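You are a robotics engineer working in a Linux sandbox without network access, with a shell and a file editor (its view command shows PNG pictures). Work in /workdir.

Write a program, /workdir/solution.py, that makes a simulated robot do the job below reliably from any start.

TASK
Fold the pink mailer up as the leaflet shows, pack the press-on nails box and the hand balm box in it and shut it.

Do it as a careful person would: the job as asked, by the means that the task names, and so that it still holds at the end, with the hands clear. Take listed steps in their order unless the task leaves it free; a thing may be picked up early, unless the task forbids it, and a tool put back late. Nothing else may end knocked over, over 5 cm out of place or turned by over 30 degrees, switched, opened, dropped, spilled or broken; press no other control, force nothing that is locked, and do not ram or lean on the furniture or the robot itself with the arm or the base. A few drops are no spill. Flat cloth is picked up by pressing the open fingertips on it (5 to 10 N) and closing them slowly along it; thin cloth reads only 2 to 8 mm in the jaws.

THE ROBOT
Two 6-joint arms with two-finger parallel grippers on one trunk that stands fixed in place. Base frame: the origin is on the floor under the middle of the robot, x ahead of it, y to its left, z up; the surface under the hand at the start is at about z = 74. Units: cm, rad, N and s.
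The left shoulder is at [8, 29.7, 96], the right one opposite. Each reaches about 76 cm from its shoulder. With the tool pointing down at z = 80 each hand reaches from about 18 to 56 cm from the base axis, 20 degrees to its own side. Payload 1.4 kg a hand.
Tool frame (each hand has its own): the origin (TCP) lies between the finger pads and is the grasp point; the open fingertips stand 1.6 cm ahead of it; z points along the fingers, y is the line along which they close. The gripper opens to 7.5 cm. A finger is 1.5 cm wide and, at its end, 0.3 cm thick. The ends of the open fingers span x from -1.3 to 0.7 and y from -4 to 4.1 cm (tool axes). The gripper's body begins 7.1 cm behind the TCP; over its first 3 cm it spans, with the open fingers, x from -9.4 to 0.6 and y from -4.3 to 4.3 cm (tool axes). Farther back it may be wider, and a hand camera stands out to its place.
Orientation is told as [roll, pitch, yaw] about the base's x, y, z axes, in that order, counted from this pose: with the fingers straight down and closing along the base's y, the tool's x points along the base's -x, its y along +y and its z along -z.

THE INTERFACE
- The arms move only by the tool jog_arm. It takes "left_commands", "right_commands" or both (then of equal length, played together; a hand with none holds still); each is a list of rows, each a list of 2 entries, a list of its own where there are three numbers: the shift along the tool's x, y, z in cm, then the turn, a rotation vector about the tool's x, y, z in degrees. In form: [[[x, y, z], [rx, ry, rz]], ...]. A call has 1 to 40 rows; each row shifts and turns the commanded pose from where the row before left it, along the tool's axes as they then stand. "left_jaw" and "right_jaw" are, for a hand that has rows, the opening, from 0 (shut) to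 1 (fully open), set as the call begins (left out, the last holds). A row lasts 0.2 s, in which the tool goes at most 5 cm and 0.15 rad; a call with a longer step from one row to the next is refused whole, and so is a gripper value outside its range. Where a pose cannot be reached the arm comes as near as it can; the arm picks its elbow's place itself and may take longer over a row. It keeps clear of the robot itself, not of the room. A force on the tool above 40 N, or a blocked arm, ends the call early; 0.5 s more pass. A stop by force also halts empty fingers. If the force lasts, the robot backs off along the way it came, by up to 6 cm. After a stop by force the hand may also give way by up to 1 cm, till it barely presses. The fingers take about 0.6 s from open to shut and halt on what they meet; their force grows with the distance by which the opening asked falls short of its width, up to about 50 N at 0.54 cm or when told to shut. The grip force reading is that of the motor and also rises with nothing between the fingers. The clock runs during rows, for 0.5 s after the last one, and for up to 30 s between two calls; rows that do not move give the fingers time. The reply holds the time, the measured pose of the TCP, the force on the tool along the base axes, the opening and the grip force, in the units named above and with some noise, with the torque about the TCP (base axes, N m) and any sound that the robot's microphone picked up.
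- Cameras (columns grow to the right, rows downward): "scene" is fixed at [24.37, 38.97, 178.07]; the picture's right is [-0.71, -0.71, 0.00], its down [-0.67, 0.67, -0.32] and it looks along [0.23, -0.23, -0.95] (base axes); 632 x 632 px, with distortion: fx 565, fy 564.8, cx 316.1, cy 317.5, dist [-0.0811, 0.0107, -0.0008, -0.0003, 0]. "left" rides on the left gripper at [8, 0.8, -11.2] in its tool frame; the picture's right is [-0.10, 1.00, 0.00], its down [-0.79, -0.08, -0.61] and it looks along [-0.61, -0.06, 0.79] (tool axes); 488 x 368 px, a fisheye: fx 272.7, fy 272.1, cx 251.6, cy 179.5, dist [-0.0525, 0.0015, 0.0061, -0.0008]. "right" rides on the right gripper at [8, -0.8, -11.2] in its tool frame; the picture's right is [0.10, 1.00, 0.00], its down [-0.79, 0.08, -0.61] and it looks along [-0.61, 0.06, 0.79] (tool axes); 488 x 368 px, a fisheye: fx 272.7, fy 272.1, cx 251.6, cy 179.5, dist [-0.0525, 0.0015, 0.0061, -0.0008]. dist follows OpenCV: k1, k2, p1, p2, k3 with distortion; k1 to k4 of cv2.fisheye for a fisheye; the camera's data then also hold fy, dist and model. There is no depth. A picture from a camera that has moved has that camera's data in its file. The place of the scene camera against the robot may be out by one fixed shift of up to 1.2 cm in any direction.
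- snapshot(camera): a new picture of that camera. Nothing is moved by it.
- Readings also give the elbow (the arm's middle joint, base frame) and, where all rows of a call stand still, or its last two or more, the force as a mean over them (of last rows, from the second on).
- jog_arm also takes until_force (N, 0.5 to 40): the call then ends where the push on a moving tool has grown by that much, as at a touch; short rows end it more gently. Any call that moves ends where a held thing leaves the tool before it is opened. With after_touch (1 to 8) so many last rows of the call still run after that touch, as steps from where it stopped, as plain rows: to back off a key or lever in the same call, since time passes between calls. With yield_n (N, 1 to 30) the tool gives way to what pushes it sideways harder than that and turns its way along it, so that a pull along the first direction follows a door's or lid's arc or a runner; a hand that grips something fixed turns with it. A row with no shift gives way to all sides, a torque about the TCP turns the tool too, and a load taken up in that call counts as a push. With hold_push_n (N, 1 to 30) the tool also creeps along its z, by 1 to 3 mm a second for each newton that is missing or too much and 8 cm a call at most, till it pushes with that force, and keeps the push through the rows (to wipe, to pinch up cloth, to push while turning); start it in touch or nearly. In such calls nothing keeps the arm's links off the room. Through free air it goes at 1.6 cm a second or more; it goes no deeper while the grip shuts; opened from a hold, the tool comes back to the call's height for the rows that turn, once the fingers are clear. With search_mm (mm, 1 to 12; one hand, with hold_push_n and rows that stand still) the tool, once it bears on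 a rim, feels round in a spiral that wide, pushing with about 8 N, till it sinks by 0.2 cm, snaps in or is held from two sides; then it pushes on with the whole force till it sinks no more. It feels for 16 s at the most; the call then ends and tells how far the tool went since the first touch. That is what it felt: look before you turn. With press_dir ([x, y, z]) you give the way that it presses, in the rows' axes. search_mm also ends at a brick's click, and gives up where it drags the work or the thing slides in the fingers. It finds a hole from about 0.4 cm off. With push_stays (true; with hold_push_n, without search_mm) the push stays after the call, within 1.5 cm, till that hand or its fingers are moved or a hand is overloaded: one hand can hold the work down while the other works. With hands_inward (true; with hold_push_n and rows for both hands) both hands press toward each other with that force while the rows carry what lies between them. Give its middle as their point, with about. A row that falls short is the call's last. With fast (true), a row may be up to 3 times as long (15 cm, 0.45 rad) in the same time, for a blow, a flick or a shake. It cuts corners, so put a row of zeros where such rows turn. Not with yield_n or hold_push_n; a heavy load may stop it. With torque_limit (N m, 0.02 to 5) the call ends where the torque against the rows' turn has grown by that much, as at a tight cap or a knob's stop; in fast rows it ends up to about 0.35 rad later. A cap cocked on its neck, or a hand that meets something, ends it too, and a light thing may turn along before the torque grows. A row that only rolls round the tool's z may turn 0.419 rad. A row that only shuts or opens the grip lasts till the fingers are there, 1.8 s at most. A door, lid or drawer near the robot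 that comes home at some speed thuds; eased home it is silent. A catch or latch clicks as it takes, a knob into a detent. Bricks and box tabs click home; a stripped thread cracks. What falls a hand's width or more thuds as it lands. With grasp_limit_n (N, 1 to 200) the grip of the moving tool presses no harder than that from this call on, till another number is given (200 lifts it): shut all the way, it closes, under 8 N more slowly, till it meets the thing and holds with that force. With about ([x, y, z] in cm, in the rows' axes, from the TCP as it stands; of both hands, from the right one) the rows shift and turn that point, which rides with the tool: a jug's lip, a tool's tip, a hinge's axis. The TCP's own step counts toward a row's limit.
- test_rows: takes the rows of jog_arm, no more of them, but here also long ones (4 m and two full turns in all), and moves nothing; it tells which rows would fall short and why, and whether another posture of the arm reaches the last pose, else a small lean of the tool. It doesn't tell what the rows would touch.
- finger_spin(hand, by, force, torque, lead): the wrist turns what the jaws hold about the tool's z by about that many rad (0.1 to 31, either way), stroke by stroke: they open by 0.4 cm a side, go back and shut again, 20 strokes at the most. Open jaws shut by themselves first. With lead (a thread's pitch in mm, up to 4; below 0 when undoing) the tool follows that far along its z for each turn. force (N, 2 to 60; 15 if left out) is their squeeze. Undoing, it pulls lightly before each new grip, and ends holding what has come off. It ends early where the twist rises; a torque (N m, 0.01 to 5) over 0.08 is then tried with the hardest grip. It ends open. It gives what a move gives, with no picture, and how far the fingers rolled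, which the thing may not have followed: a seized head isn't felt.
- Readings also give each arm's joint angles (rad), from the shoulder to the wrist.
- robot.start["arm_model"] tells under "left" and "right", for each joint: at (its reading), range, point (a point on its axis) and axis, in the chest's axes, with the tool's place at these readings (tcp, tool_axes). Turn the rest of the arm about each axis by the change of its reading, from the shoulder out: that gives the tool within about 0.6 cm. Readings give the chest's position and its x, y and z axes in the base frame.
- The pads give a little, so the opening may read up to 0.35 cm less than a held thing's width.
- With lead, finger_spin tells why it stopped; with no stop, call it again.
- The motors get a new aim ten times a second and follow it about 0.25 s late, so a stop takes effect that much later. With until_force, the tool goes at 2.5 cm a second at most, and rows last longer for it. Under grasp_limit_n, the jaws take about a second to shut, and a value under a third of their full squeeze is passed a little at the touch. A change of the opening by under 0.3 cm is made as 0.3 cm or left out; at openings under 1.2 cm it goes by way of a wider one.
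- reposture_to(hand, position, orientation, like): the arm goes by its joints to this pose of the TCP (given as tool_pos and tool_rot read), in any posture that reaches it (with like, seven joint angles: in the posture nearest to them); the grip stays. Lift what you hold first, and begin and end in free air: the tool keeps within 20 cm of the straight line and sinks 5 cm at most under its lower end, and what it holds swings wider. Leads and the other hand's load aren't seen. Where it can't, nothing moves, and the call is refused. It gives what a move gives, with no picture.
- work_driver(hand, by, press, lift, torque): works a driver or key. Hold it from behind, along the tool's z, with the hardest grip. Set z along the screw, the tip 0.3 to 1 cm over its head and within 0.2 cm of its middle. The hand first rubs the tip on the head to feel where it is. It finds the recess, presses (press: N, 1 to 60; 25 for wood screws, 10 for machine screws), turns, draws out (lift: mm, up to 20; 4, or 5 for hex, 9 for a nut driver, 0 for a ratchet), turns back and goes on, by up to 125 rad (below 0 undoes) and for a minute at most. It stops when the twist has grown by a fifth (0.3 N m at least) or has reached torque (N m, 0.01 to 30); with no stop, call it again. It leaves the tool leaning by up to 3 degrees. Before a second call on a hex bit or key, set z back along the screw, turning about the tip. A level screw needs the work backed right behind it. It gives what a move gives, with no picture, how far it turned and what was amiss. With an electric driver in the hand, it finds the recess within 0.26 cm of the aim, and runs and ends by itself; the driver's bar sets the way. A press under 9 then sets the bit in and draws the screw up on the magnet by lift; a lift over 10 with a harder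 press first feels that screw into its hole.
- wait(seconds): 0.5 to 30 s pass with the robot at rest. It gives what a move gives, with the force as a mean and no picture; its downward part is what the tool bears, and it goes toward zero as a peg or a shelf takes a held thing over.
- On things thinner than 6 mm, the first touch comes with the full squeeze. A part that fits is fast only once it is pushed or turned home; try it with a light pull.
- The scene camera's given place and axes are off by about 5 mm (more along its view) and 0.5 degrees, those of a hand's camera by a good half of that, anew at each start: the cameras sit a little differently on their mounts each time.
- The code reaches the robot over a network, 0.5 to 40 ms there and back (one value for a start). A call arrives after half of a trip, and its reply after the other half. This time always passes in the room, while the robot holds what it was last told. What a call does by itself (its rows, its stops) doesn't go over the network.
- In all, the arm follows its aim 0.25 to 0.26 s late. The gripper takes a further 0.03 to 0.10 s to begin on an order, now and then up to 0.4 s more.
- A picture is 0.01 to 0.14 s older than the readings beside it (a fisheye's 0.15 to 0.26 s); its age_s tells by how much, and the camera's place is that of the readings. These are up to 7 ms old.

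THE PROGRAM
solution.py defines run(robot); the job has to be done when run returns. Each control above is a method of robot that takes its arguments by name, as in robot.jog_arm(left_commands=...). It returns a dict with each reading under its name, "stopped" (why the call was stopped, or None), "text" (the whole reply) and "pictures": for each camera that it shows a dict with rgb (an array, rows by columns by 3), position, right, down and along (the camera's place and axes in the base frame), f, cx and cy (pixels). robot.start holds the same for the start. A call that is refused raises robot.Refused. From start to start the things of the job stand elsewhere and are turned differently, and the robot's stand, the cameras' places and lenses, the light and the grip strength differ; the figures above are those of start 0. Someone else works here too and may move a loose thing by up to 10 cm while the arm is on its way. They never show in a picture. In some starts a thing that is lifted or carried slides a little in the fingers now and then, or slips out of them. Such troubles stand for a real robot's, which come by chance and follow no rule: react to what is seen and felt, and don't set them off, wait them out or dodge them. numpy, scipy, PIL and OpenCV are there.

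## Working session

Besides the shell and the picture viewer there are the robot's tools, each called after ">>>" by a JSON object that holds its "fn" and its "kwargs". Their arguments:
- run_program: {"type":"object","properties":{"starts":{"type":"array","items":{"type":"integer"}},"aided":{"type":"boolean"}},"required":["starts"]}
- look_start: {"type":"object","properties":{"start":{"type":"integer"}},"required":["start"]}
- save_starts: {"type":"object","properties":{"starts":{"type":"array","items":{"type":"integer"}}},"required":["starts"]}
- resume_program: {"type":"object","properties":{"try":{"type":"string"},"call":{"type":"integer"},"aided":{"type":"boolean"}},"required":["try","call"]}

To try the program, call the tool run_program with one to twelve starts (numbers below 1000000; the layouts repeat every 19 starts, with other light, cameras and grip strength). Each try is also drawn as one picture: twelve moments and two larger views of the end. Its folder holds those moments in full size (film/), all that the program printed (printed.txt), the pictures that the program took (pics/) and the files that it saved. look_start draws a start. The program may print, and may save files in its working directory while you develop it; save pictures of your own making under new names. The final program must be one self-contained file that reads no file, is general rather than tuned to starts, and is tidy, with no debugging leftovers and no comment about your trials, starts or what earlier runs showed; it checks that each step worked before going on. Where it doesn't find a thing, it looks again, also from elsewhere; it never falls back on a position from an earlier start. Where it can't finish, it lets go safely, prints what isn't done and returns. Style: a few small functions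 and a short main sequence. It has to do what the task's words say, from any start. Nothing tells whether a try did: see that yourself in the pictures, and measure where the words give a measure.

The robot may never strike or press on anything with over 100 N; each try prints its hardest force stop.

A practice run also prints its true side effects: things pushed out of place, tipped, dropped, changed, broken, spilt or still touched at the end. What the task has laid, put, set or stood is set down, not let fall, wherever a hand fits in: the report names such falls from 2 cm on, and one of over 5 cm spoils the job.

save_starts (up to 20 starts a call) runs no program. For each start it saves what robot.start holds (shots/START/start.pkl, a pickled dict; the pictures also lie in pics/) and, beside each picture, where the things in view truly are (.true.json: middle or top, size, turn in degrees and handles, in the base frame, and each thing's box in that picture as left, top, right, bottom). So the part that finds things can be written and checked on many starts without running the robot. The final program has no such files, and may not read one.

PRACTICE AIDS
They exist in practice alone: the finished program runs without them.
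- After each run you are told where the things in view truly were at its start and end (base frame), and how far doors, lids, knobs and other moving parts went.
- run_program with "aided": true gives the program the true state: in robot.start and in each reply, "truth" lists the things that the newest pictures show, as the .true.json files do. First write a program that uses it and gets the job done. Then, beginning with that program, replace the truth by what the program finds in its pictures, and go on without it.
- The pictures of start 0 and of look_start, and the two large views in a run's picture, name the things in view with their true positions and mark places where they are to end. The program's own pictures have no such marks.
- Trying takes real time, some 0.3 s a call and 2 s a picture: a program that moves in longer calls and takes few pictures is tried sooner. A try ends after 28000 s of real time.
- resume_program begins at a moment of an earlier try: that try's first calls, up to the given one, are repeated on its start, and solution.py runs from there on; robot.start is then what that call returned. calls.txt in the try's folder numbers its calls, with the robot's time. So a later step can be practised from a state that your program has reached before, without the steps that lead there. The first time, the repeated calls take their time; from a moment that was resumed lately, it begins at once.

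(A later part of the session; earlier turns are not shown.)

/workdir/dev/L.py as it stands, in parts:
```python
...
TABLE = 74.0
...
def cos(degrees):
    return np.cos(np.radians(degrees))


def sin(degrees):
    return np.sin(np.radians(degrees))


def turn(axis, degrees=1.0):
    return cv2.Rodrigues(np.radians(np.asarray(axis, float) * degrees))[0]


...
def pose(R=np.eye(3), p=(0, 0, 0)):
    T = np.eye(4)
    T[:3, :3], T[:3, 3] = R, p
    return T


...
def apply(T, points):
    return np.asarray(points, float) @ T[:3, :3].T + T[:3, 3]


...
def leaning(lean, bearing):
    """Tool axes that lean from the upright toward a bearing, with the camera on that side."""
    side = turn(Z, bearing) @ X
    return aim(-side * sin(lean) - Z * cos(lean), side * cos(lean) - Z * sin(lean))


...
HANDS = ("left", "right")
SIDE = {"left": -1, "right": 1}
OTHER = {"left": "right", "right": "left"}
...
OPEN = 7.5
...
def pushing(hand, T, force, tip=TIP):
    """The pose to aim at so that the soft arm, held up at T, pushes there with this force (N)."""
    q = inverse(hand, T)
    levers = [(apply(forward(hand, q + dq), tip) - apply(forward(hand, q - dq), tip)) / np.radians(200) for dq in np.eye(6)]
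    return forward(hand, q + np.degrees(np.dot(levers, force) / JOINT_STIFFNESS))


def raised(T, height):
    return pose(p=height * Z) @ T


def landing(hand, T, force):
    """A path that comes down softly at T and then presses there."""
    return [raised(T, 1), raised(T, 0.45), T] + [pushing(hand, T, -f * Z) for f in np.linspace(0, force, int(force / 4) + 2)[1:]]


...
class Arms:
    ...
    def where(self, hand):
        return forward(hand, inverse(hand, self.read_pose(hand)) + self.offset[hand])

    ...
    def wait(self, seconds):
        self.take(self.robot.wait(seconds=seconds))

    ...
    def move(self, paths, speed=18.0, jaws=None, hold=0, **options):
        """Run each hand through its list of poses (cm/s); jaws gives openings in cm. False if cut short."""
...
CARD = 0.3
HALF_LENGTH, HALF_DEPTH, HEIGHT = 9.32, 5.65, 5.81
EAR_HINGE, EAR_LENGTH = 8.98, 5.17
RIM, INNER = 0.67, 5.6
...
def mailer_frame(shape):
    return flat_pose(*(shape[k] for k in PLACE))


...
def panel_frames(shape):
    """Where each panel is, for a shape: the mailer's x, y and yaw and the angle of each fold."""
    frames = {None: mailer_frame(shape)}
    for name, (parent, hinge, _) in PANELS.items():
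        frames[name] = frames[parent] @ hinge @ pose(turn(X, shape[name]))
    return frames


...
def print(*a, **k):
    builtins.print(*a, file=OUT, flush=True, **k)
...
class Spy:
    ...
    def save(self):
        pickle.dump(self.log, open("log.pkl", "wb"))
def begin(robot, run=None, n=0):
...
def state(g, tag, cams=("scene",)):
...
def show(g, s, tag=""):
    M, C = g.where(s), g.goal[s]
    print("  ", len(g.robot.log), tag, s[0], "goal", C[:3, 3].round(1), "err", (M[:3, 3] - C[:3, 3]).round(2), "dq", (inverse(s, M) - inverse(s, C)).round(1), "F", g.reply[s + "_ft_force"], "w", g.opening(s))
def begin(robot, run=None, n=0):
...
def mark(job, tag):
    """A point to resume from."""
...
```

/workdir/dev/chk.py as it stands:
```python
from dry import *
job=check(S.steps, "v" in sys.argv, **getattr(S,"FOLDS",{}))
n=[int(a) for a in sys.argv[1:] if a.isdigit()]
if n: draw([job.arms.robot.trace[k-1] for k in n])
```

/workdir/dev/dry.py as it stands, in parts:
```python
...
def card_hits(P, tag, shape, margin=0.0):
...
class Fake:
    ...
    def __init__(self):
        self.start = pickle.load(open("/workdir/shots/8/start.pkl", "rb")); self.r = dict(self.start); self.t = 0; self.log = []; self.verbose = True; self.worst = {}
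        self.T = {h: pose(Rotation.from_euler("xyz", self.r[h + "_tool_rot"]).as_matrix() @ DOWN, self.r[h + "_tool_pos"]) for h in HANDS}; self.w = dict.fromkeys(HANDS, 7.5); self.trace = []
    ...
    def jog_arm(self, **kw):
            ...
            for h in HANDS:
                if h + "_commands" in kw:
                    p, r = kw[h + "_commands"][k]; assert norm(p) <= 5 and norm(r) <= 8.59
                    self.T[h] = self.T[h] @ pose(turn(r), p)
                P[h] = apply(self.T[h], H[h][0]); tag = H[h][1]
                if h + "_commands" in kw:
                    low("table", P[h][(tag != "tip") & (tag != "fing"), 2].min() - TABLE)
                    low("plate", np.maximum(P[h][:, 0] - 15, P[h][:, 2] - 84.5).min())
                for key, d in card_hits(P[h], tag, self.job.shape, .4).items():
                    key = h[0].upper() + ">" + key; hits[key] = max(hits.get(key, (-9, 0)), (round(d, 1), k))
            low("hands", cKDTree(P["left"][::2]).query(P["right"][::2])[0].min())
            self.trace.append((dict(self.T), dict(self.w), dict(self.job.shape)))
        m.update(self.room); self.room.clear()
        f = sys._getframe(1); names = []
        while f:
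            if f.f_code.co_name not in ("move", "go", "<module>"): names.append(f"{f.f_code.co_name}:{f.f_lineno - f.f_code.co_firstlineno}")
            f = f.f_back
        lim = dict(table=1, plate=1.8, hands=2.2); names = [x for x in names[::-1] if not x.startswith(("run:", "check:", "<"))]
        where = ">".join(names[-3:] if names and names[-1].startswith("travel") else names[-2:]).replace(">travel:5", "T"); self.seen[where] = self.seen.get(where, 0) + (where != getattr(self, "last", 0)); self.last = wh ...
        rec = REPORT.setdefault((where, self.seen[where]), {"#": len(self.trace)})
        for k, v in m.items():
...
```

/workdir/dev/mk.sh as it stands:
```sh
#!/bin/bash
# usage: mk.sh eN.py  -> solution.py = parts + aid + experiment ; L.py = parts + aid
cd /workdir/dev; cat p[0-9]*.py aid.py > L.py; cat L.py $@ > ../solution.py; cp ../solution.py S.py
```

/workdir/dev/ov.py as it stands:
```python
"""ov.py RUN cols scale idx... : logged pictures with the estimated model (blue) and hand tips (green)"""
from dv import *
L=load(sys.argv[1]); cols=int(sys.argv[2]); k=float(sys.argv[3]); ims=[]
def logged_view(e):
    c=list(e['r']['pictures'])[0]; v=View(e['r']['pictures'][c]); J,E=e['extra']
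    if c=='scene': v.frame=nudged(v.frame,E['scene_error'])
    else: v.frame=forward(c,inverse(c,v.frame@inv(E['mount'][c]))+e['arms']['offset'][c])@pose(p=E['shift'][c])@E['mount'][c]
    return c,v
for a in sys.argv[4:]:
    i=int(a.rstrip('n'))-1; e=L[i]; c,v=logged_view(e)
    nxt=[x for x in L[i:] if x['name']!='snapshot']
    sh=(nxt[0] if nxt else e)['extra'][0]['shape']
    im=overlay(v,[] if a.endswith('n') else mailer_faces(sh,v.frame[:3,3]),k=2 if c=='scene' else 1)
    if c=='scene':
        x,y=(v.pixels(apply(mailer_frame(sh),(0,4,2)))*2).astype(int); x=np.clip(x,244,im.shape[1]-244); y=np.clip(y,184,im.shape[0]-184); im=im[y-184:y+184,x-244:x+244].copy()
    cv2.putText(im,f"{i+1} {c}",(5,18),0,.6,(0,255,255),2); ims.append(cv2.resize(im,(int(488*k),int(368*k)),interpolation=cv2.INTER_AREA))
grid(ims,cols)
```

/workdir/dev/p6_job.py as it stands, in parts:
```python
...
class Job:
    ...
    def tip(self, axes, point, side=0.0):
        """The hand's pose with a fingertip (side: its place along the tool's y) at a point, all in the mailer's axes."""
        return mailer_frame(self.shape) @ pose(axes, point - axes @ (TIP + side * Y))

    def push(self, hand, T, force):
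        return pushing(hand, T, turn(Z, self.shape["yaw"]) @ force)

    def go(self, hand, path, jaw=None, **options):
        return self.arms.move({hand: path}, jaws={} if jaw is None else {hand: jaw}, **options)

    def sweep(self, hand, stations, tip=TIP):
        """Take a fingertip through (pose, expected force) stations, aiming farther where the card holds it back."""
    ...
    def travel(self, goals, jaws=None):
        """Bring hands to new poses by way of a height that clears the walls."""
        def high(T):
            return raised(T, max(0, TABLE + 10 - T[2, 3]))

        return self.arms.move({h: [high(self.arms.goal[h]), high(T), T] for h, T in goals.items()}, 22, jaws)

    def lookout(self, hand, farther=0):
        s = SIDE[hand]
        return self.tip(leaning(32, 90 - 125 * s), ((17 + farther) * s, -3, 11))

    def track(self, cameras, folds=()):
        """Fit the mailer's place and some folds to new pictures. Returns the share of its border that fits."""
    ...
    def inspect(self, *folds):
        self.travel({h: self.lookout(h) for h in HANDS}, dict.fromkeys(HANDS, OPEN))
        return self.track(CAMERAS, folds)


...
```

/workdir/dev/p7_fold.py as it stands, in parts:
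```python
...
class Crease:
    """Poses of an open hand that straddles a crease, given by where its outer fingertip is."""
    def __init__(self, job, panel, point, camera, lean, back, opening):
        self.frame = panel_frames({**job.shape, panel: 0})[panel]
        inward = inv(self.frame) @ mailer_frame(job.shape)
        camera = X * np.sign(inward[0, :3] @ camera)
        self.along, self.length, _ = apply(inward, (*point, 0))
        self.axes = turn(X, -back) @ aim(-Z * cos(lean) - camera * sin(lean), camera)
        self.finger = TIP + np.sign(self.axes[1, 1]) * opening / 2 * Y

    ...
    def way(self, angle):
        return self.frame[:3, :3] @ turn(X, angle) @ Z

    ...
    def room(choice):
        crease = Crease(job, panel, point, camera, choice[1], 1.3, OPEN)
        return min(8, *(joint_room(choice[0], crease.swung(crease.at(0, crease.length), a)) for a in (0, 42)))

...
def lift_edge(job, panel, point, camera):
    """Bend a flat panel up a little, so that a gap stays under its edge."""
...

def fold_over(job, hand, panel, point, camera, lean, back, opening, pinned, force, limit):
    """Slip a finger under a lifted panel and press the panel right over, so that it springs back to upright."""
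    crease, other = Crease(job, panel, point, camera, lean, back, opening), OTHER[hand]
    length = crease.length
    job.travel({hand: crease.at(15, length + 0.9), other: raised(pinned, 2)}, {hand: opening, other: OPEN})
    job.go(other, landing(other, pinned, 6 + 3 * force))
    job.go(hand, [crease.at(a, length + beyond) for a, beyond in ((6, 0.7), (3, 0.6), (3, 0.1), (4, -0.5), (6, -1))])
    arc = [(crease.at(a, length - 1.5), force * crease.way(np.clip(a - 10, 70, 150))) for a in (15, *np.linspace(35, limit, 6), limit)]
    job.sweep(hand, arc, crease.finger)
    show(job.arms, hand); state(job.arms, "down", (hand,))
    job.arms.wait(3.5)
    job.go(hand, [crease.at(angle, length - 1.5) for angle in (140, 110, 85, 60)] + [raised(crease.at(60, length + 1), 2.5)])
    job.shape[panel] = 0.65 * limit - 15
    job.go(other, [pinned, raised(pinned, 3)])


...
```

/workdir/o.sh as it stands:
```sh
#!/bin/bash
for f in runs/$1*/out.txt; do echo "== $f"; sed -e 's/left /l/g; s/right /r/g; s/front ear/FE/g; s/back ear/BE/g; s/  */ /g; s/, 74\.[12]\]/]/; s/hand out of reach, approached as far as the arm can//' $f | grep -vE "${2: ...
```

>>> {"fn": "resume_program", "kwargs": {"try": "032_start0", "call": 87, "aided": true}}

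```text
start 0: the program ran to its end; ended at 173 s after 53 calls; force stops 0; side effects: none; picture: runs/035_start0/film.png
truly, at the start (base frame, cm): pink mailer middle [34.7, 26.0, 74.1], turned -59.0 degrees; press-on nails box middle [57.0, -14.2, 75.6], turned 16.0 degrees; pink mailer inside top [35.0, 26.2, 74.3], turned -59.0 degrees; hand balm box middle [54.5, -5.2, 75.6], turned 16.0 degrees; guest towel middle [28.6, -39.0, 76.1], its own corners [[24.2, -34.2, 74.3], [30.2, -40.5, 74.6], [36.5, -49.0, 74.6], [33.8, -28.4, 74.5]], 35% lying open; pink mailer front wall middle [27.3, 21.7, 74.1], turned to 0.0 degrees (shut 90.0, open 0.0); pink mailer back wall middle [42.1, 30.4, 74.1], turned to -0.0 degrees (shut 90.0, open 0.0); pink mailer right outer wall middle [40.9, 15.5, 74.1], turned to -0.0 degrees (shut 90.0, open 0.0); pink mailer right front ear middle [33.3, 11.8, 74.1], turned to -0.0 degrees (shut 90.0, open 0.0); pink mailer right back ear middle [47.8, 20.4, 74.1], turned to 0.0 degrees (shut 90.0, open 0.0); pink mailer left outer wall middle [28.4, 36.6, 74.1], turned to -0.0 degrees (shut 90.0, open 0.0); pink mailer right wall top middle [42.6, 12.7, 74.1], turned to 0.0 degrees (shut 90.0, open 0.0); pink mailer left front ear middle [21.6, 31.6, 74.1], turned to -0.0 degrees (shut 90.0, open 0.0); pink mailer left back ear middle [36.1, 40.2, 74.1], turned to 0.0 degrees (shut 90.0, open 0.0); pink mailer left wall top middle [26.8, 39.3, 74.1], turned to 0.0 degrees (shut 90.0, open 0.0); pink mailer right inner wall middle [44.2, 10.0, 74.1], turned to 0.0 degrees (shut 90.0, open 0.0)
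truly, at the end (base frame, cm): pink mailer middle [35.8, 17.3, 74.2], turned -83.0 degrees; press-on nails box middle [57.0, -14.2, 75.6], turned 16.0 degrees; pink mailer inside top [36.2, 17.3, 74.3], turned -83.0 degrees; hand balm box middle [54.5, -5.2, 75.6], turned 16.0 degrees; pink mailer right inner wall middle [38.0, -1.1, 74.9], turned to 13.3 degrees (shut 90.0, open 0.0); pink mailer left inner wall middle [33.7, 35.7, 75.0], turned to 18.3 degrees (shut 90.0, open 0.0); pink mailer right front ear middle [33.6, 7.1, 77.0], turned to 68.8 degrees (shut 90.0, open 0.0); pink mailer left front ear middle [31.5, 26.3, 77.0], turned to 80.0 degrees (shut 90.0, open 0.0); pink mailer right wall top middle [37.6, 1.9, 74.2], turned to 1.0 degrees (shut 90.0, open 0.0); pink mailer left wall top middle [34.0, 32.7, 74.2], turned to -0.5 degrees (shut 90.0, open 0.0); pink mailer right outer wall middle [37.2, 5.1, 74.2], turned to 0.2 degrees (shut 90.0, open 0.0); pink mailer left outer wall middle [34.4, 29.5, 74.2], turned to 0.1 degrees (shut 90.0, open 0.0); pink mailer left back ear middle [42.9, 29.5, 75.0], turned to 19.3 degrees (shut 90.0, open 0.0); pink mailer right back ear middle [45.5, 7.0, 74.8], turned to 15.1 degrees (shut 90.0, open 0.0); pink mailer front wall middle [30.2, 16.6, 77.0], turned to 89.1 degrees (shut 90.0, open 0.0); pink mailer back wall middle [44.3, 18.3, 74.2], turned to -0.0 degrees (shut 90.0, open 0.0)
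truly, parts that move: pink mailer front wall turns from 90 (shut) to 0 (open) degrees: 0 at the start, 0 to 159.6 on the way, 89.1 at the end; pink mailer back wall turns from 90 (shut) to 0 (open) degrees: -0 at the start, -0 to -0 on the way, -0 at the end; pink mailer right outer wall turns from 90 (shut) to 0 (open) degrees: -0 at the start, -0 to 0.3 on the way, 0.2 at the end; pink mailer right front ear turns from 90 (shut) to 0 (open) degrees: -0 at the start, -73.7 to 120.4 on the way, 68.8 at the end; pink mailer right back ear turns from 90 (shut) to 0 (open) degrees: 0 at the start, 0 to 15.1 on the way, 15.1 at the end; pink mailer left outer wall turns from 90 (shut) to 0 (open) degrees: -0 at the start, -0 to 0.1 on the way, 0.1 at the end; pink mailer right wall top turns from 90 (shut) to 0 (open) degrees: 0 at the start, 0 to 1 on the way, 1 at the end; pink mailer left front ear turns from 90 (shut) to 0 (open) degrees: -0 at the start, -73.7 to 139.3 on the way, 80 at the end
```

```bash
cd /workdir && ./o.sh 035
```

```text
== runs/035_start0/out.txt
 . 92 l [ -2.9 -10.1 1.2] lead=[0. 0. 0.] miss=[ 0.3 -0.1 -0.1] F=29 RB=15 Ri=13 (35.4, 17.3, 74.2, -83.0, 0)
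 . 94 l [-2.9 -9.2 2.5] lead=[ 0.2 -0. -0.1] miss=[-0. -0.1 -0.1] F=45 
 . 96 l [-2.8 -7.4 3.8] lead=[ 0.2 -0.1 -0.1] miss=[-0.5 -0.1 -0. ] F=67 
 . 98 l [-2.8 -6. 4.2] lead=[-0.1 -0.2 -0.1] miss=[-0.2 -0.1 0.2] F=82 LB=19 
 . 100 l [-2.8 -4.8 4.1] lead=[-0.3 -0.2 -0. ] miss=[0.4 0. 0.1] F=99 
 . 102 l [-2.8 -2.8 3.3] lead=[ 0.1 -0.2 0. ] miss=[0.1 0. 0. ] F=132 
 . 104 l [-2.8 -2.4 2.7] lead=[ 0.1 -0.2 0. ] miss=[ 0.7 0.1 -0.9] F=141 RF=-11 LF=-11 (35.4, 17.3, 74.1, -83.0, 0)
 . 106 l [-2.7 -2.2 2.3] lead=[ 0.6 -0.2 -0.6] miss=[ 0.5 0.1 -0.6] F=146 RF=-25 LF=-25 
 . 108 l [-2.7 -2.1 2.1] lead=[ 1. -0.1 -1. ] miss=[ 0.4 0.1 -0.3] F=151 RF=-40 LF=-40 
 108 l goal [38.4 20.9 76.9] err [-2.5 -0.44 1.09] dq [-0.3 -3. -0.5 8.6 -3.4 2.2] F [-9.4, 3.7, 20.5] w 7.5
## 109 t=128.9 down ([35.4, 17.3], -83.0, 0) F=151 Rt=1 Ri=13 RF=-41 LF=-41 RB=15 LB=19 | - Li,lid,Lw,T
0.9405815423514539
@@ 116 t=138.7 front | est front=91.8 linner=12.0 lFE=-39.7 lBE=12.0 rinner=12.0 rFE=-38.8 rBE=12.0 x=34.6 y=17.2 yaw=-83.6 | true ([35.4, 17.3], -83.0, 0) F=91 Rt=1 Ri=13 Li=18 RF=-39 LF=-39 RB=15 LB=19
 119 l goal [30.7 23.3 78.8] err [0.51 0.69 0.32] dq [-0.2 -0.8 -0. -0.1 2.2 -0.6] F [2.1, 2.6, 0.2] w 0.0
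## 121 t=146.4 in ([35.7, 17.2], -84.0, 0) F=90 Rt=1 Ri=13 Li=18 RF=-39 LF=139 RB=15 LB=19 | - lid,Lw,Rw,T
0.9263565891472868
@@ 128 t=155.8 ear | est front=90.1 linner=12.0 lFE=119.4 lBE=12.0 rinner=12.0 rFE=-38.8 rBE=12.0 x=35.0 y=17.0 yaw=-84.2 | true ([35.7, 17.2], -84.0, 0) F=90 Rt=1 Ri=13 Li=18 RF=-39 LF=80 RB=15 LB=19
 131 r goal [32.4 10.2 78.8] err [ 0.6 -1.35 -0.21] dq [-0.8 -0.3 0.7 1. 1.7 -0.8] F [-1.7, -7.9, 1.9] w 0.0
## 133 t=163.2 in ([35.9, 17.3], -83.0, 0) F=89 Rt=1 Ri=13 Li=18 RF=120 LF=80 RB=15 LB=19 | - lid,Lw,Rw,T
0.9339263024142312
@@ 140 t=172.4 ear | est front=150.3 linner=12.0 lFE=119.4 lBE=12.0 rinner=12.0 rFE=80.0 rBE=12.0 x=35.1 y=17.1 yaw=-83.5 | true ([35.8, 17.3], -83.0, 0) F=89 Rt=1 Ri=13 Li=18 RF=69 LF=80 RB=15 LB=19
```

```bash
cd /workdir/dev && python3 ov.py 035 3 1 138n 139n 140n 121n 133n 109n
```

```text
(no output)
```

View /workdir/v/a.png

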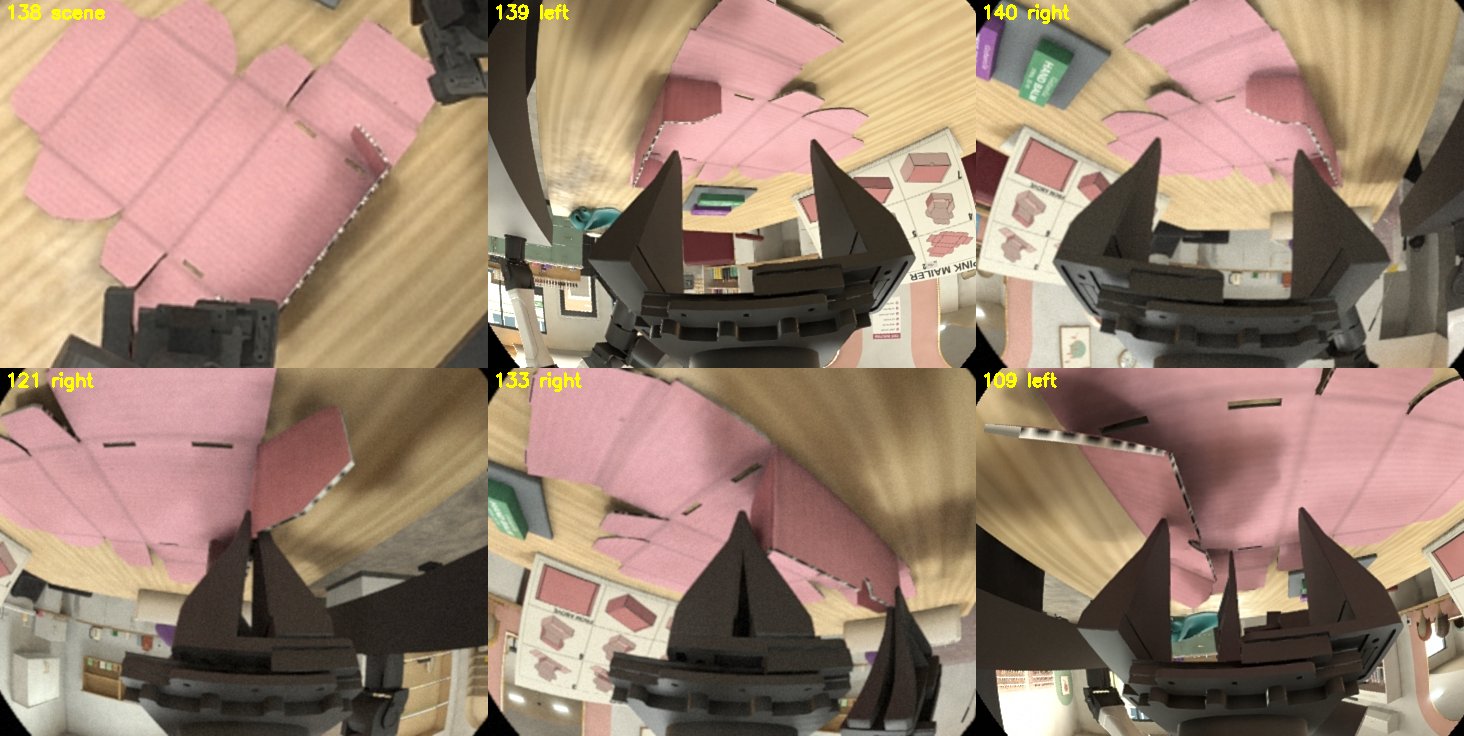

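```bash
cd /workdir/dev
python3 - <<'E'
p=open('p7_fold.py').read()
p=p[:p.index("def fold_over(")]+'''def pin(job, hand, axes, point, force, jaw=OPEN):
    pinned = job.tip(axes, (*point, CARD))
    job.travel({hand: raised(pinned, 2)}, {hand: jaw})
    job.go(hand, landing(hand, pinned, force))


def fold_over(job, hand, crease, force, limit):
    """Slip a finger under a lifted panel, press the panel over to an angle and let it spring back."""
    length, rest = crease.length, 0.62 * limit - 10
    job.travel({hand: crease.at(80 / length, length + 1.1)}, {hand: crease.opening})
    job.go(hand, [crease.at(rise / length, length + beyond) for rise, beyond in ((33, 0.9), (17, 0.8), (17, 0.1), (22, -0.5), (33, -1))])
    arc = [(crease.at(a, length - 1.5), force * crease.way(np.clip(a - 10, 70, 150))) for a in (15, *np.linspace(35, limit, limit // 26), limit)]
    job.sweep(hand, arc, crease.finger)
    job.arms.wait(3.5)
    job.shape[crease.panel] = rest
    job.go(hand, [crease.at(a, length - 1.5) for a in np.linspace(limit, 0.65 * rest, 6)] + [crease.at(0.65 * rest, length + 2)])


def swing_ear(job, hand):
    """Turn a front ear right round with one finger and pinch it to the standing front wall, which the other hand holds."""
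    def at(hand, angle, radius, gap):
        s = SIDE[hand]
        return job.tip(leaning(32, 90 - 90 * s), (s * (EAR_HINGE + radius * cos(angle)), radius * sin(angle) - HALF_DEPTH - gap / 2, 3.5))

    other = OTHER[hand]
    grip, arc = at(other, 180, 2.8, 0), [at(hand, angle, 3.1, 5.5) for angle in range(-110, 140, 20)]
    job.travel({other: grip, hand: arc[0]}, {other: 3.5, hand: 5.5})
    job.go(other, [], 0, hold=2)
    job.go(hand, arc)
    show(job.arms, hand); state(job.arms, "round", (hand,))
    job.go(hand, [at(hand, 177, 2.8, 0)], 0, hold=2)
    job.arms.wait(3.5)
    show(job.arms, hand); state(job.arms, "in", HANDS)
    job.shape[hand + " front ear"] = 98
    job.go(hand, arc[:-6:-1], 5.5)
    job.go(other, [], 3, hold=1)


def raise_back(job):
    """Turn the back wall up by its left ear, in two goes, and keep hold of that ear."""
    def grip(angle, lean):
        ear = panel_frames({**job.shape, "back": angle, "left back ear": 90})["left back ear"]
        return pose(mailer_frame(job.shape)[:3, :3] @ leaning(lean, -90), apply(ear, (3.9, 3, 0)))

    job.travel({"left": raised(grip(0, 0), 5)}, {"left": 4})
    pin(job, "right", leaning(42, -60), (3, 1), 14, 0)
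    job.go("left", [grip(0, 0)])
    job.go("left", [], 0, hold=2)
    show(job.arms, "left"); state(job.arms, "gripped", ("left",))
    job.go("left", [grip(a, a) for a in range(0, 57, 7)], hold=15)
    show(job.arms, "left"); state(job.arms, "first", ("left",))
    job.go("left", [grip(a, a) for a in (50, 43, 36, 30)])
    job.shape["back"] = 30
    job.go("left", [grip(30, 30)] * 2 + [grip(30, 0)], 2.5)
    job.go("left", [], 0, hold=2)
    show(job.arms, "left"); state(job.arms, "again", ("left",))
    job.go("left", [grip(a, a - 30) for a in range(30, 87, 7)])
    job.shape.update({"back": 85, "left back ear": 90})
    job.go("left", [pushing("left", grip(86, 56), -6 * Z)])
    show(job.arms, "left"); state(job.arms, "up", HANDS)


def roll_side(job, hand):
    """Push a side flap up and over the ears with the inner finger, then pinch the double wall so that its tabs go home."""
    def at(out, up, gap, lean=40, roll=0):
        return job.tip(turn(Y, s * roll) @ leaning(lean, -90), (s * (HALF_LENGTH + out), 1.2, up), s * gap / 2)

    s = SIDE[hand]
    job.travel({hand: at(12.5, 6, 6, 25, 30)}, {hand: 6})
    job.go(hand, [at(10 * cos(a), 10 * sin(a), 6, min(40, a - 10), 45 - a / 2) for a in range(35, 91, 11)], speed=10)
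    job.shape[hand + " outer"] = 90
    show(job.arms, hand); state(job.arms, "upright", (hand,))
    for angle in range(100, 250, 20):
        out, up = 4.2 * cos(angle) - RIM * min(1, angle / 90 - 1), HEIGHT + 4.2 * sin(angle)
        gap = 6 if angle < 180 else 0.7 - out
        job.go(hand, [job.push(hand, at(out, up, gap), 2.5 * np.array([-s * max(0, sin(angle)), 0, cos(angle)]))], gap)
        show(job.arms, hand); state(job.arms, str(angle), (hand,))
    job.shape.update({hand + " rim": 90, hand + " inner": 90, hand + " front ear": 90, hand + " back ear": 90, "back": 90, "front": 90})
    job.go(hand, [at(-RIM / 2, 1.6, 0)], 0, hold=3)
    show(job.arms, hand); state(job.arms, "pinched", HANDS)


def lift_all(job):
    for hand in HANDS[::-1]:
        lift_edge(job, hand + " inner", (21.4 * SIDE[hand], 0), -Y)
        lift_edge(job, hand + " back ear", (14.15 * SIDE[hand], 8), -Y)
    lift_edge(job, "front", (-3, -11.4), -X)
    job.inspect(); mark(job, "lifted")


def fold_front(job):
    pin(job, "right", leaning(37, 0), (7.7, 5), 19)
    fold_over(job, "left", Crease(job, "front", (-2.8, -11.4), -X, 30, 8, OPEN), 4.5, 160)
    job.shape.update({h + " front ear": -35 for h in HANDS})
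    print(job.inspect("front", "left front ear", "right front ear")); mark(job, "front")


def fold_ears(job):
    for hand in HANDS:
        swing_ear(job, hand)
        print(job.inspect()); mark(job, "ear")
    for hand, s in SIDE.items():
        pin(job, OTHER[hand], *((leaning(28, -30), (5.5, 7)) if hand == "left" else (leaning(12, -100), (-6, 15))), 9)
        fold_over(job, hand, Crease(job, hand + " back ear", (14.15 * s, 8.5), -Y, 15, 35, 4), 1, 175)
        print(job.inspect()); mark(job, "back ear")


def fold_sides(job):
    raise_back(job); mark(job, "raised")
    for hand in HANDS[::-1]:
        job.travel({hand: job.lookout(hand, 6)}, {hand: OPEN})
        print(job.track(["scene", hand])); mark(job, "side")
        fold_over(job, hand, Crease(job, hand + " outer", (21.4 * SIDE[hand], 0), -Y, 28, 35, 4), 1, 92)
        state(job.arms, "flap", (hand,)); mark(job, "flap")
        roll_side(job, hand); mark(job, "rolled")
'''
p=p.replace("""        self.frame = panel_frames({**job.shape, panel: 0})[panel]
""","""        self.panel, self.opening, self.frame = panel, opening, panel_frames({**job.shape, panel: 0})[panel]
""")
open('p7_fold.py','w').write(p)
p=open('p6_job.py').read()
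p=p.replace("{h: [high(self.arms.goal[h]), high(T), T] for h, T in goals.items()}","{h: [self.arms.where(h), high(self.arms.where(h)), high(T), T] for h, T in goals.items()}")
open('p6_job.py','w').write(p)
E
cat > e9.py <<'E'


TRACE = False
FOLDS = dict(front=90, left_front_ear=-40, right_front_ear=-40, left_back_ear=16, right_back_ear=16, left_inner=14, right_inner=14)
def steps(job):
    fold_ears(job)
    fold_sides(job)


def run(robot):
    job = begin(robot, "035_start0", 116)
    try:
        steps(job)
    finally:
        job.arms.robot.save()
E
./mk.sh e9.py && python3 chk.py v
```

```text
#11 fold_ears:2>swing_ear:8T(1) lJ6=1.2b
#14 fold_ears:2>swing_ear:9(1) R>front:tip=2.9c2 R>front:fing=1.8c2
#27 fold_ears:2>swing_ear:10(1) R>front:tip=2.9c12 R>front:fing=1.8c12 L>left front ear:fing=0.8c2 L>left front ear:tip=1.9c3 lJ6=-7.0b
#30 fold_ears:2>swing_ear:12(1) L>front:tip=2.6c2 L>front:fing=1.3c2 R>front:tip=2.9c2 R>front:fing=1.8c2
#35 fold_ears:2>swing_ear:16(1) L>left front ear:fing=0.5b1 R>front:tip=2.9c4 R>front:fing=1.8c4 L>left front ear:tip=1.8b1 lJ6=-0.6b
#46 fold_ears:3>inspect:1T(1) lJ6=-1.0b
#55 fold_ears:2>swing_ear:8T(2) plate=1.3b R>right front ear:fing=-0.4b8
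#58 fold_ears:2>swing_ear:9(2) L>front:tip=2.8b2 L>front:fing=1.7c2 R>right front ear:fing=-0.4b2
#71 fold_ears:2>swing_ear:10(2) L>front:tip=2.8b12 L>front:fing=1.7c12 R>right front ear:fing=0.5a2 R>right front ear:tip=1.5c3 plate=1.3b
#74 fold_ears:2>swing_ear:12(2) L>front:tip=2.8b2 L>front:fing=1.7c2 R>front:tip=2.8c2 R>front:fing=1.5c2
#79 fold_ears:2>swing_ear:16(2) L>front:tip=2.8b4 L>front:fing=1.7c4 R>right front ear:fing=0.2a1 R>right front ear:tip=1.2a1
#90 fold_ears:3>inspect:1T(2) L>left front ear:fing=-0.3a0
#122 fold_ears:6>fold_over:4(1) L>left back ear:tip=0.8c4 L>left back ear:fing=0.1a4
#123 fold_over:6>sweep:5(1) L>left back ear:tip=1.6c0
#139 fold_ears:6>fold_over:9(1) L>left back ear:fing=2.3b0 L>left back ear:tip=1.4a3
#151 fold_ears:7>inspect:1T(1) R>right back ear:fing=0.8b0
#186 fold_ears:6>fold_over:4(2) R>right back ear:fing=0.3c4 R>right back ear:tip=0.4a4
#187 fold_over:6>sweep:5(2) R>right back ear:tip=1.7c0 R>right back ear:fing=0.5b0
#204 fold_ears:6>fold_over:9(2) R>right back ear:fing=2.3c0 R>right back ear:tip=1.4a3 hands=2.1b
#243 raise_back:7>pin:3(1) R>front:fing=0.7b6 R>front:body=0.1c6 R>right front ear:fing=0.3b6
#245 fold_sides:1>raise_back:8(1) R>front:fing=0.7b1 R>front:body=0.1c1 R>right front ear:fing=0.3b1
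#248 fold_sides:1>raise_back:9(1) L>left back ear:tip=1.8c2 L>left back ear:fing=2.3c2 R>front:fing=0.7b2 R>front:body=0.1c2 R>right front ear:fing=0.3b2
#272 fold_sides:1>raise_back:11(1) L>left back ear:tip=2.3c3 L>left back ear:fing=2.3c0 R>front:fing=0.7b23 R>front:body=0.1c23 R>right front ear:fing=0.3b23
#276 fold_sides:1>raise_back:13(1) L>front:cam=-0.1c0 L>left front ear:cam=-0.3c0 L>left back ear:tip=2.3c3 L>left back ear:fing=1.2c3 R>front:fing=0.7b3 R>front:body=0.1c3 R>right front ear:fing=0.3b3
#282 fold_sides:1>raise_back:15(1) R>front:fing=0.7b5 R>front:body=0.1c5 R>right front ear:fing=0.3b5
#285 fold_sides:1>raise_back:16(1) L>left back ear:tip=2.2c2 L>left back ear:fing=1.7c2 R>front:fing=0.7b2 R>front:body=0.1c2 R>right front ear:fing=0.3b2
#294 fold_sides:1>raise_back:18(1) L>left back ear:tip=2.4c1 L>left back ear:fing=1.7c0 R>front:fing=0.7b8 R>front:body=0.1c8 R>right front ear:fing=0.3b8
#296 fold_sides:1>raise_back:20(1) L>left back ear:tip=2.4a0 L>left back ear:fing=1.7c0 R>front:fing=0.7b0 R>front:body=0.1c0 R>right front ear:fing=0.3b0
#306 steps:2>fold_sides:3T(1) L>left back ear:tip=2.4a9 L>left back ear:fing=1.7c9 R>front:fing=2.8c0 R>front:body=1.0b0 R>right front ear:fing=1.0c0 R>right back ear:fing=2.0b0 plate=1.5b R>right front ear:body=-0.0b0
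#319 fold_sides:5>fold_over:3T(1) L>left back ear:tip=2.4a12 L>left back ear:fing=1.7c12
#324 fold_sides:5>fold_over:4(1) L>left back ear:tip=2.4a4 L>left back ear:fing=1.7c4 R>right inner:tip=1.0a4 R>right inner:fing=0.4c4
#325 fold_over:6>sweep:5(3) L>left back ear:tip=2.4a1 L>left back ear:fing=1.7c1 R>right inner:tip=1.1c0
#342 fold_sides:5>fold_over:9(1) L>left back ear:tip=2.4a6 L>left back ear:fing=1.7c6 R>right inner:tip=2.8c5 R>right inner:fing=1.6c5
#347 fold_sides:7>roll_side:6T(1) L>left back ear:tip=2.4a4 L>left back ear:fing=1.7c4
#360 fold_sides:7>roll_side:7(1) L>left back ear:tip=2.4a12 L>left back ear:fing=1.7c12 R>right inner:fing=1.1a4 R>right inner:tip=2.3b5
#361 fold_sides:7>roll_side:13(1) L>left back ear:tip=2.4a0 L>left back ear:fing=1.7c0 R>right inner:tip=2.3b0 R>right inner:fing=1.4c0 R>right outer:tip=0.4a0 R>right rim:tip=0.3a0 R>right rim:fing=-0.1a0 R>right inner:body=2.3c0 R>right inner:motor=-0.2c0
#372 fold_sides:7>roll_side:16(1) L>left back ear:tip=2.4c3 L>left back ear:fing=1.8c3 R>right outer:tip=2.9b3 R>right outer:fing=2.9c3 R>right rim:fing=0.3b3 R>right inner:tip=2.8b3 R>right inner:fing=2.8c3 R>right front ear:fing=1.0a3 R>right back ear:tip=1.7b3 R>right back ear:fing=1.3a3
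#385 steps:2>fold_sides:3T(2) R>right outer:tip=2.9b11 R>right outer:fing=2.9c11 R>right rim:fing=0.3b11 R>right inner:tip=2.8b11 R>right inner:fing=2.8c11 R>right front ear:fing=1.0a11 R>right back ear:tip=1.7b11 R>right back ear:fing=1.3a11
#398 fold_sides:5>fold_over:3T(2) R>right outer:tip=2.9b12 R>right outer:fing=2.9c12 R>right rim:fing=0.3b12 R>right inner:tip=2.8b12 R>right inner:fing=2.8c12 R>right front ear:fing=1.0a12 R>right back ear:tip=1.7b12 R>right back ear:fing=1.3a12
#403 fold_sides:5>fold_over:4(2) R>right outer:tip=2.9b4 R>right outer:fing=2.9c4 R>right rim:fing=0.3b4 R>right inner:tip=2.8b4 R>right inner:fing=2.8c4 R>right front ear:fing=1.0a4 R>right back ear:tip=1.7b4 R>right back ear:fing=1.3a4 L>left inner:tip=0.9b4 L>left inner:fing=-0.1b4
#404 fold_over:6>sweep:5(4) R>right outer:tip=2.9b1 R>right outer:fing=2.9c1 R>right rim:fing=0.3b1 R>right inner:tip=2.8b1 R>right inner:fing=2.8c1 R>right front ear:fing=1.0a1 R>right back ear:tip=1.7b1 R>right back ear:fing=1.3a1
#417 fold_sides:5>fold_over:9(2) R>right outer:tip=2.9b6 R>right outer:fing=2.9c6 R>right rim:fing=0.3b6 R>right inner:tip=2.8b6 R>right inner:fing=2.8c6 R>right front ear:fing=1.0a6 R>right back ear:tip=1.7b6 R>right back ear:fing=1.3a6 L>left inner:tip=2.8a5 L>left inner:fing=1.5a5
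#421 fold_sides:7>roll_side:6T(2) R>right outer:tip=2.9b3 R>right outer:fing=2.9c3 R>right rim:fing=0.3b3 R>right inner:tip=2.8b3 R>right inner:fing=2.8c3 R>right front ear:fing=1.0a3 R>right back ear:tip=1.7b3 R>right back ear:fing=1.3a3
#434 fold_sides:7>roll_side:7(2) R>right outer:tip=2.9b12 R>right outer:fing=2.9c12 R>right rim:fing=0.3b12 R>right inner:tip=2.8b12 R>right inner:fing=2.8c12 R>right front ear:fing=1.0a12 R>right back ear:tip=1.7b12 R>right back ear:fing=1.3a12 L>left inner:fing=1.2c4 L>left inner:tip=2.2c5
#435 fold_sides:7>roll_side:13(2) L>left inner:tip=2.3c0 L>left inner:fing=1.2c0 R>right outer:tip=2.9b0 R>right outer:fing=2.9c0 R>right rim:fing=0.3b0 R>right inner:tip=2.8b0 R>right inner:fing=2.8c0 R>right front ear:fing=1.0a0 R>right back ear:tip=1.7b0 R>right back ear:fing=1.3a0 L>left inner:body=2.0c0
#446 fold_sides:7>roll_side:16(2) L>left outer:tip=2.9c3 L>left outer:fing=2.9c3 L>left rim:fing=0.3b3 L>left inner:tip=2.7c3 L>left inner:fing=2.8c3 L>left front ear:fing=1.1c3 L>left back ear:tip=1.2a3 L>left back ear:fing=1.1a3 R>right outer:tip=2.9b3 R>right outer:fing=2.9c3 R>right rim:fing=0.3b3 R>right inner:tip=2.8b3 R>right inner:fing=2.8c3 R>right front ear:fing=1.0a3 R>right back ear:tip=1.7b3 R>right back ear:fing=1.3a3
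time 161
```

```bash
cd /workdir/dev && python3 - <<'E'
p=open('p7_fold.py').read()
p=p.replace("leaning(32, 90 - 90 * s), (s","leaning(32, 90 - 90 * s + max(0, 60 - angle) / 12), (s")
p=p.replace("3.1, 5.5)","3.1, 4.5)").replace("hand: 5.5}","hand: 4.5}").replace("arc[:-6:-1], 5.5)","arc[:-6:-1], 4.5)")
p=p.replace("leaning(lean, -90), apply(ear, (3.9, 3, 0))","leaning(lean - 7, -90), apply(ear, (3.7, 3.4, 0))")
p=p.replace('leaning(42, -60), (3, 1), 14, 0','leaning(40, -90), (4.5, 1.3), 14, 0')
open('p7_fold.py','w').write(p)
p=open('p6_job.py').read()
a=p.index("        return self.arms.move({h: [self.arms.where(h)"); b=p.index("\n",a)
p=p[:a]+'''        low = {h: [self.arms.where(h), high(self.arms.where(h))] for h in goals if self.arms.goal[h][2, 3] < TABLE + 9}
        if low:
            self.arms.move(low, 22)
        return self.arms.move({h: [high(T), T] for h, T in goals.items()}, 22, jaws)'''+p[b:]
open('p6_job.py','w').write(p)
p=open('dry.py').read()
p=p.replace("for key, d in card_hits(P[h], tag, self.job.shape, .4).items():","for key, d in card_hits(P[h], tag, self.job.shape, .4).items() if h + '_commands' in kw or self.job.shape != self.was else ():")
p=p.replace("        m.update(self.room); self.room.clear()","        m.update(self.room); self.room.clear(); self.was = dict(self.job.shape)").replace("self.verbose = True;","self.verbose = True; self.was = None;")
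open('dry.py','w').write(p)
E
./mk.sh e9.py && python3 chk.py
```

```text
#25 fold_ears:2>swing_ear:10(1) lJ6=-0.4b
#33 fold_ears:2>swing_ear:16(1) lJ6=0.8b
#38 fold_ears:3>inspect:1>travel:7(1) lJ6=0.4b
#82 fold_ears:3>inspect:1>travel:7(2) L>left front ear:fing=-0.2a0
#137 fold_ears:7>inspect:1>travel:7(1) R>right back ear:fing=0.8b0
#196 fold_ears:6>fold_over:9(2) hands=2.1b
#237 raise_back:7>pin:3(1) plate=0.9b R>right front ear:body=-0.3b6
#276 fold_sides:1>raise_back:15(1) R>right front ear:body=-0.3b5
#290 fold_sides:1>raise_back:20(1) R>right front ear:body=-0.3b0
#295 steps:2>fold_sides:3>travel:7(1) plate=0.4b R>front:body=0.2b0 R>right front ear:body=0.4c0
#355 fold_sides:7>roll_side:13(1) R>right inner:body=2.3c0 R>right inner:motor=-0.2c0
#366 fold_sides:7>roll_side:16(1) R>right rim:fing=0.3b3 R>right front ear:fing=1.0a3
#369 steps:2>fold_sides:3>travel:7(2) L>left front ear:fing=-0.0c0
#408 fold_sides:5>fold_over:9(2) R>right rim:fing=0.3b6 R>right front ear:fing=1.0a6
#425 fold_sides:7>roll_side:13(2) R>right rim:fing=0.3b0 R>right front ear:fing=1.0a0 L>left inner:body=2.0c0
#436 fold_sides:7>roll_side:16(2) L>left rim:fing=0.3b3 L>left front ear:fing=1.1c3 R>right rim:fing=0.3b3 R>right front ear:fing=1.0a3
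time 162
```

```bash
cd /workdir/dev && sed -i 's/max(0, 60 - angle) \/ 12/max(0, 120 - angle) \/ 11/; s/leaning(40, -90), (4.5, 1.3), 14, 0/leaning(32, 0), (4.8, 0), 14, 0/' p7_fold.py && ./mk.sh e9.py && python3 chk.py | grep -E "J[1-6]|plate|hands|table|time"
```

```text
#198 fold_ears:6>fold_over:9(2) hands=2.1b
time 161
```

>>> {"fn": "resume_program", "kwargs": {"try": "035_start0", "call": 116, "aided": true}}

```text
start 0: the program ran to its end; ended at 312 s after 156 calls; force stops 0; side effects: order box right side is still touched; order box right inner is still touched; order box left side is still touched; order box left inner is still touched; picture: runs/036_start0/film.png
truly, at the start (base frame, cm): pink mailer middle [34.7, 26.0, 74.1], turned -59.0 degrees; press-on nails box middle [57.0, -14.2, 75.6], turned 16.0 degrees; pink mailer inside top [35.0, 26.2, 74.3], turned -59.0 degrees; hand balm box middle [54.5, -5.2, 75.6], turned 16.0 degrees; guest towel middle [28.6, -39.0, 76.1], its own corners [[24.2, -34.2, 74.3], [30.2, -40.5, 74.6], [36.5, -49.0, 74.6], [33.8, -28.4, 74.5]], 35% lying open; pink mailer front wall middle [27.3, 21.7, 74.1], turned to 0.0 degrees (shut 90.0, open 0.0); pink mailer back wall middle [42.1, 30.4, 74.1], turned to -0.0 degrees (shut 90.0, open 0.0); pink mailer right outer wall middle [40.9, 15.5, 74.1], turned to -0.0 degrees (shut 90.0, open 0.0); pink mailer right front ear middle [33.3, 11.8, 74.1], turned to -0.0 degrees (shut 90.0, open 0.0); pink mailer right back ear middle [47.8, 20.4, 74.1], turned to 0.0 degrees (shut 90.0, open 0.0); pink mailer left outer wall middle [28.4, 36.6, 74.1], turned to -0.0 degrees (shut 90.0, open 0.0); pink mailer right wall top middle [42.6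, 12.7, 74.1], turned to 0.0 degrees (shut 90.0, open 0.0); pink mailer left front ear middle [21.6, 31.6, 74.1], turned to -0.0 degrees (shut 90.0, open 0.0); pink mailer left back ear middle [36.1, 40.2, 74.1], turned to 0.0 degrees (shut 90.0, open 0.0); pink mailer left wall top middle [26.8, 39.3, 74.1], turned to 0.0 degrees (shut 90.0, open 0.0); pink mailer right inner wall middle [44.2, 10.0, 74.1], turned to 0.0 degrees (shut 90.0, open 0.0)
truly, at the end (base frame, cm): pink mailer middle [37.6, 18.6, 74.3], turned -88.0 degrees; press-on nails box middle [57.0, -14.2, 75.6], turned 16.0 degrees; pink mailer inside top [38.0, 18.6, 74.4], turned -88.0 degrees; hand balm box middle [54.5, -5.2, 75.6], turned 16.0 degrees; pink mailer left outer wall middle [37.2, 27.9, 77.3], turned to 89.9 degrees (shut 90.0, open 0.0); pink mailer left inner wall middle [37.2, 27.3, 77.6], turned to 110.6 degrees (shut 90.0, open 0.0); pink mailer right inner wall middle [37.9, 9.9, 77.5], turned to 121.0 degrees (shut 90.0, open 0.0); pink mailer right wall top middle [37.9, 9.6, 80.1], turned to 58.5 degrees (shut 90.0, open 0.0); pink mailer right outer wall middle [37.9, 9.3, 77.1], turned to 90.4 degrees (shut 90.0, open 0.0); pink mailer right back ear middle [41.5, 9.7, 77.3], turned to 89.9 degrees (shut 90.0, open 0.0); pink mailer left wall top middle [37.2, 27.5, 80.3], turned to 69.5 degrees (shut 90.0, open 0.0); pink mailer left back ear middle [40.8, 27.7, 77.5], turned to 89.8 degrees (shut 90.0, open 0.0); pink mailer right front ear middle [34.7, 9.5, 76.9], turned to 89.9 degrees (shut 90.0, open 0.0); pink mailer left front ear middle [29.2, 28.0, 77.1], turned to -71.7 degrees (shut 90.0, open 0.0); pink mailer right lid wing middle [45.3, 8.4, 85.4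], turned to 0.3 degrees (shut 90.0, open 0.0); pink mailer back wall middle [43.6, 18.8, 77.2], turned to 81.6 degrees (shut 90.0, open 0.0)
truly, parts that move: pink mailer front wall turns from 90 (shut) to 0 (open) degrees: 0 at the start, 0 to 159.6 on the way, 89.6 at the end; pink mailer back wall turns from 90 (shut) to 0 (open) degrees: -0 at the start, -0 to 81.6 on the way, 81.6 at the end; pink mailer right outer wall turns from 90 (shut) to 0 (open) degrees: -0 at the start, -0 to 90.8 on the way, 90.4 at the end; pink mailer right front ear turns from 90 (shut) to 0 (open) degrees: -0 at the start, -73.7 to 172 on the way, 89.9 at the end; pink mailer right back ear turns from 90 (shut) to 0 (open) degrees: 0 at the start, 0 to 172 on the way, 89.9 at the end; pink mailer left outer wall turns from 90 (shut) to 0 (open) degrees: -0 at the start, -2 to 89.9 on the way, 89.9 at the end; pink mailer right wall top turns from 90 (shut) to 0 (open) degrees: 0 at the start, 0 to 58.6 on the way, 58.5 at the end; pink mailer left front ear turns from 90 (shut) to 0 (open) degrees: -0 at the start, -73.7 to -0 on the way, -71.7 at the end
```

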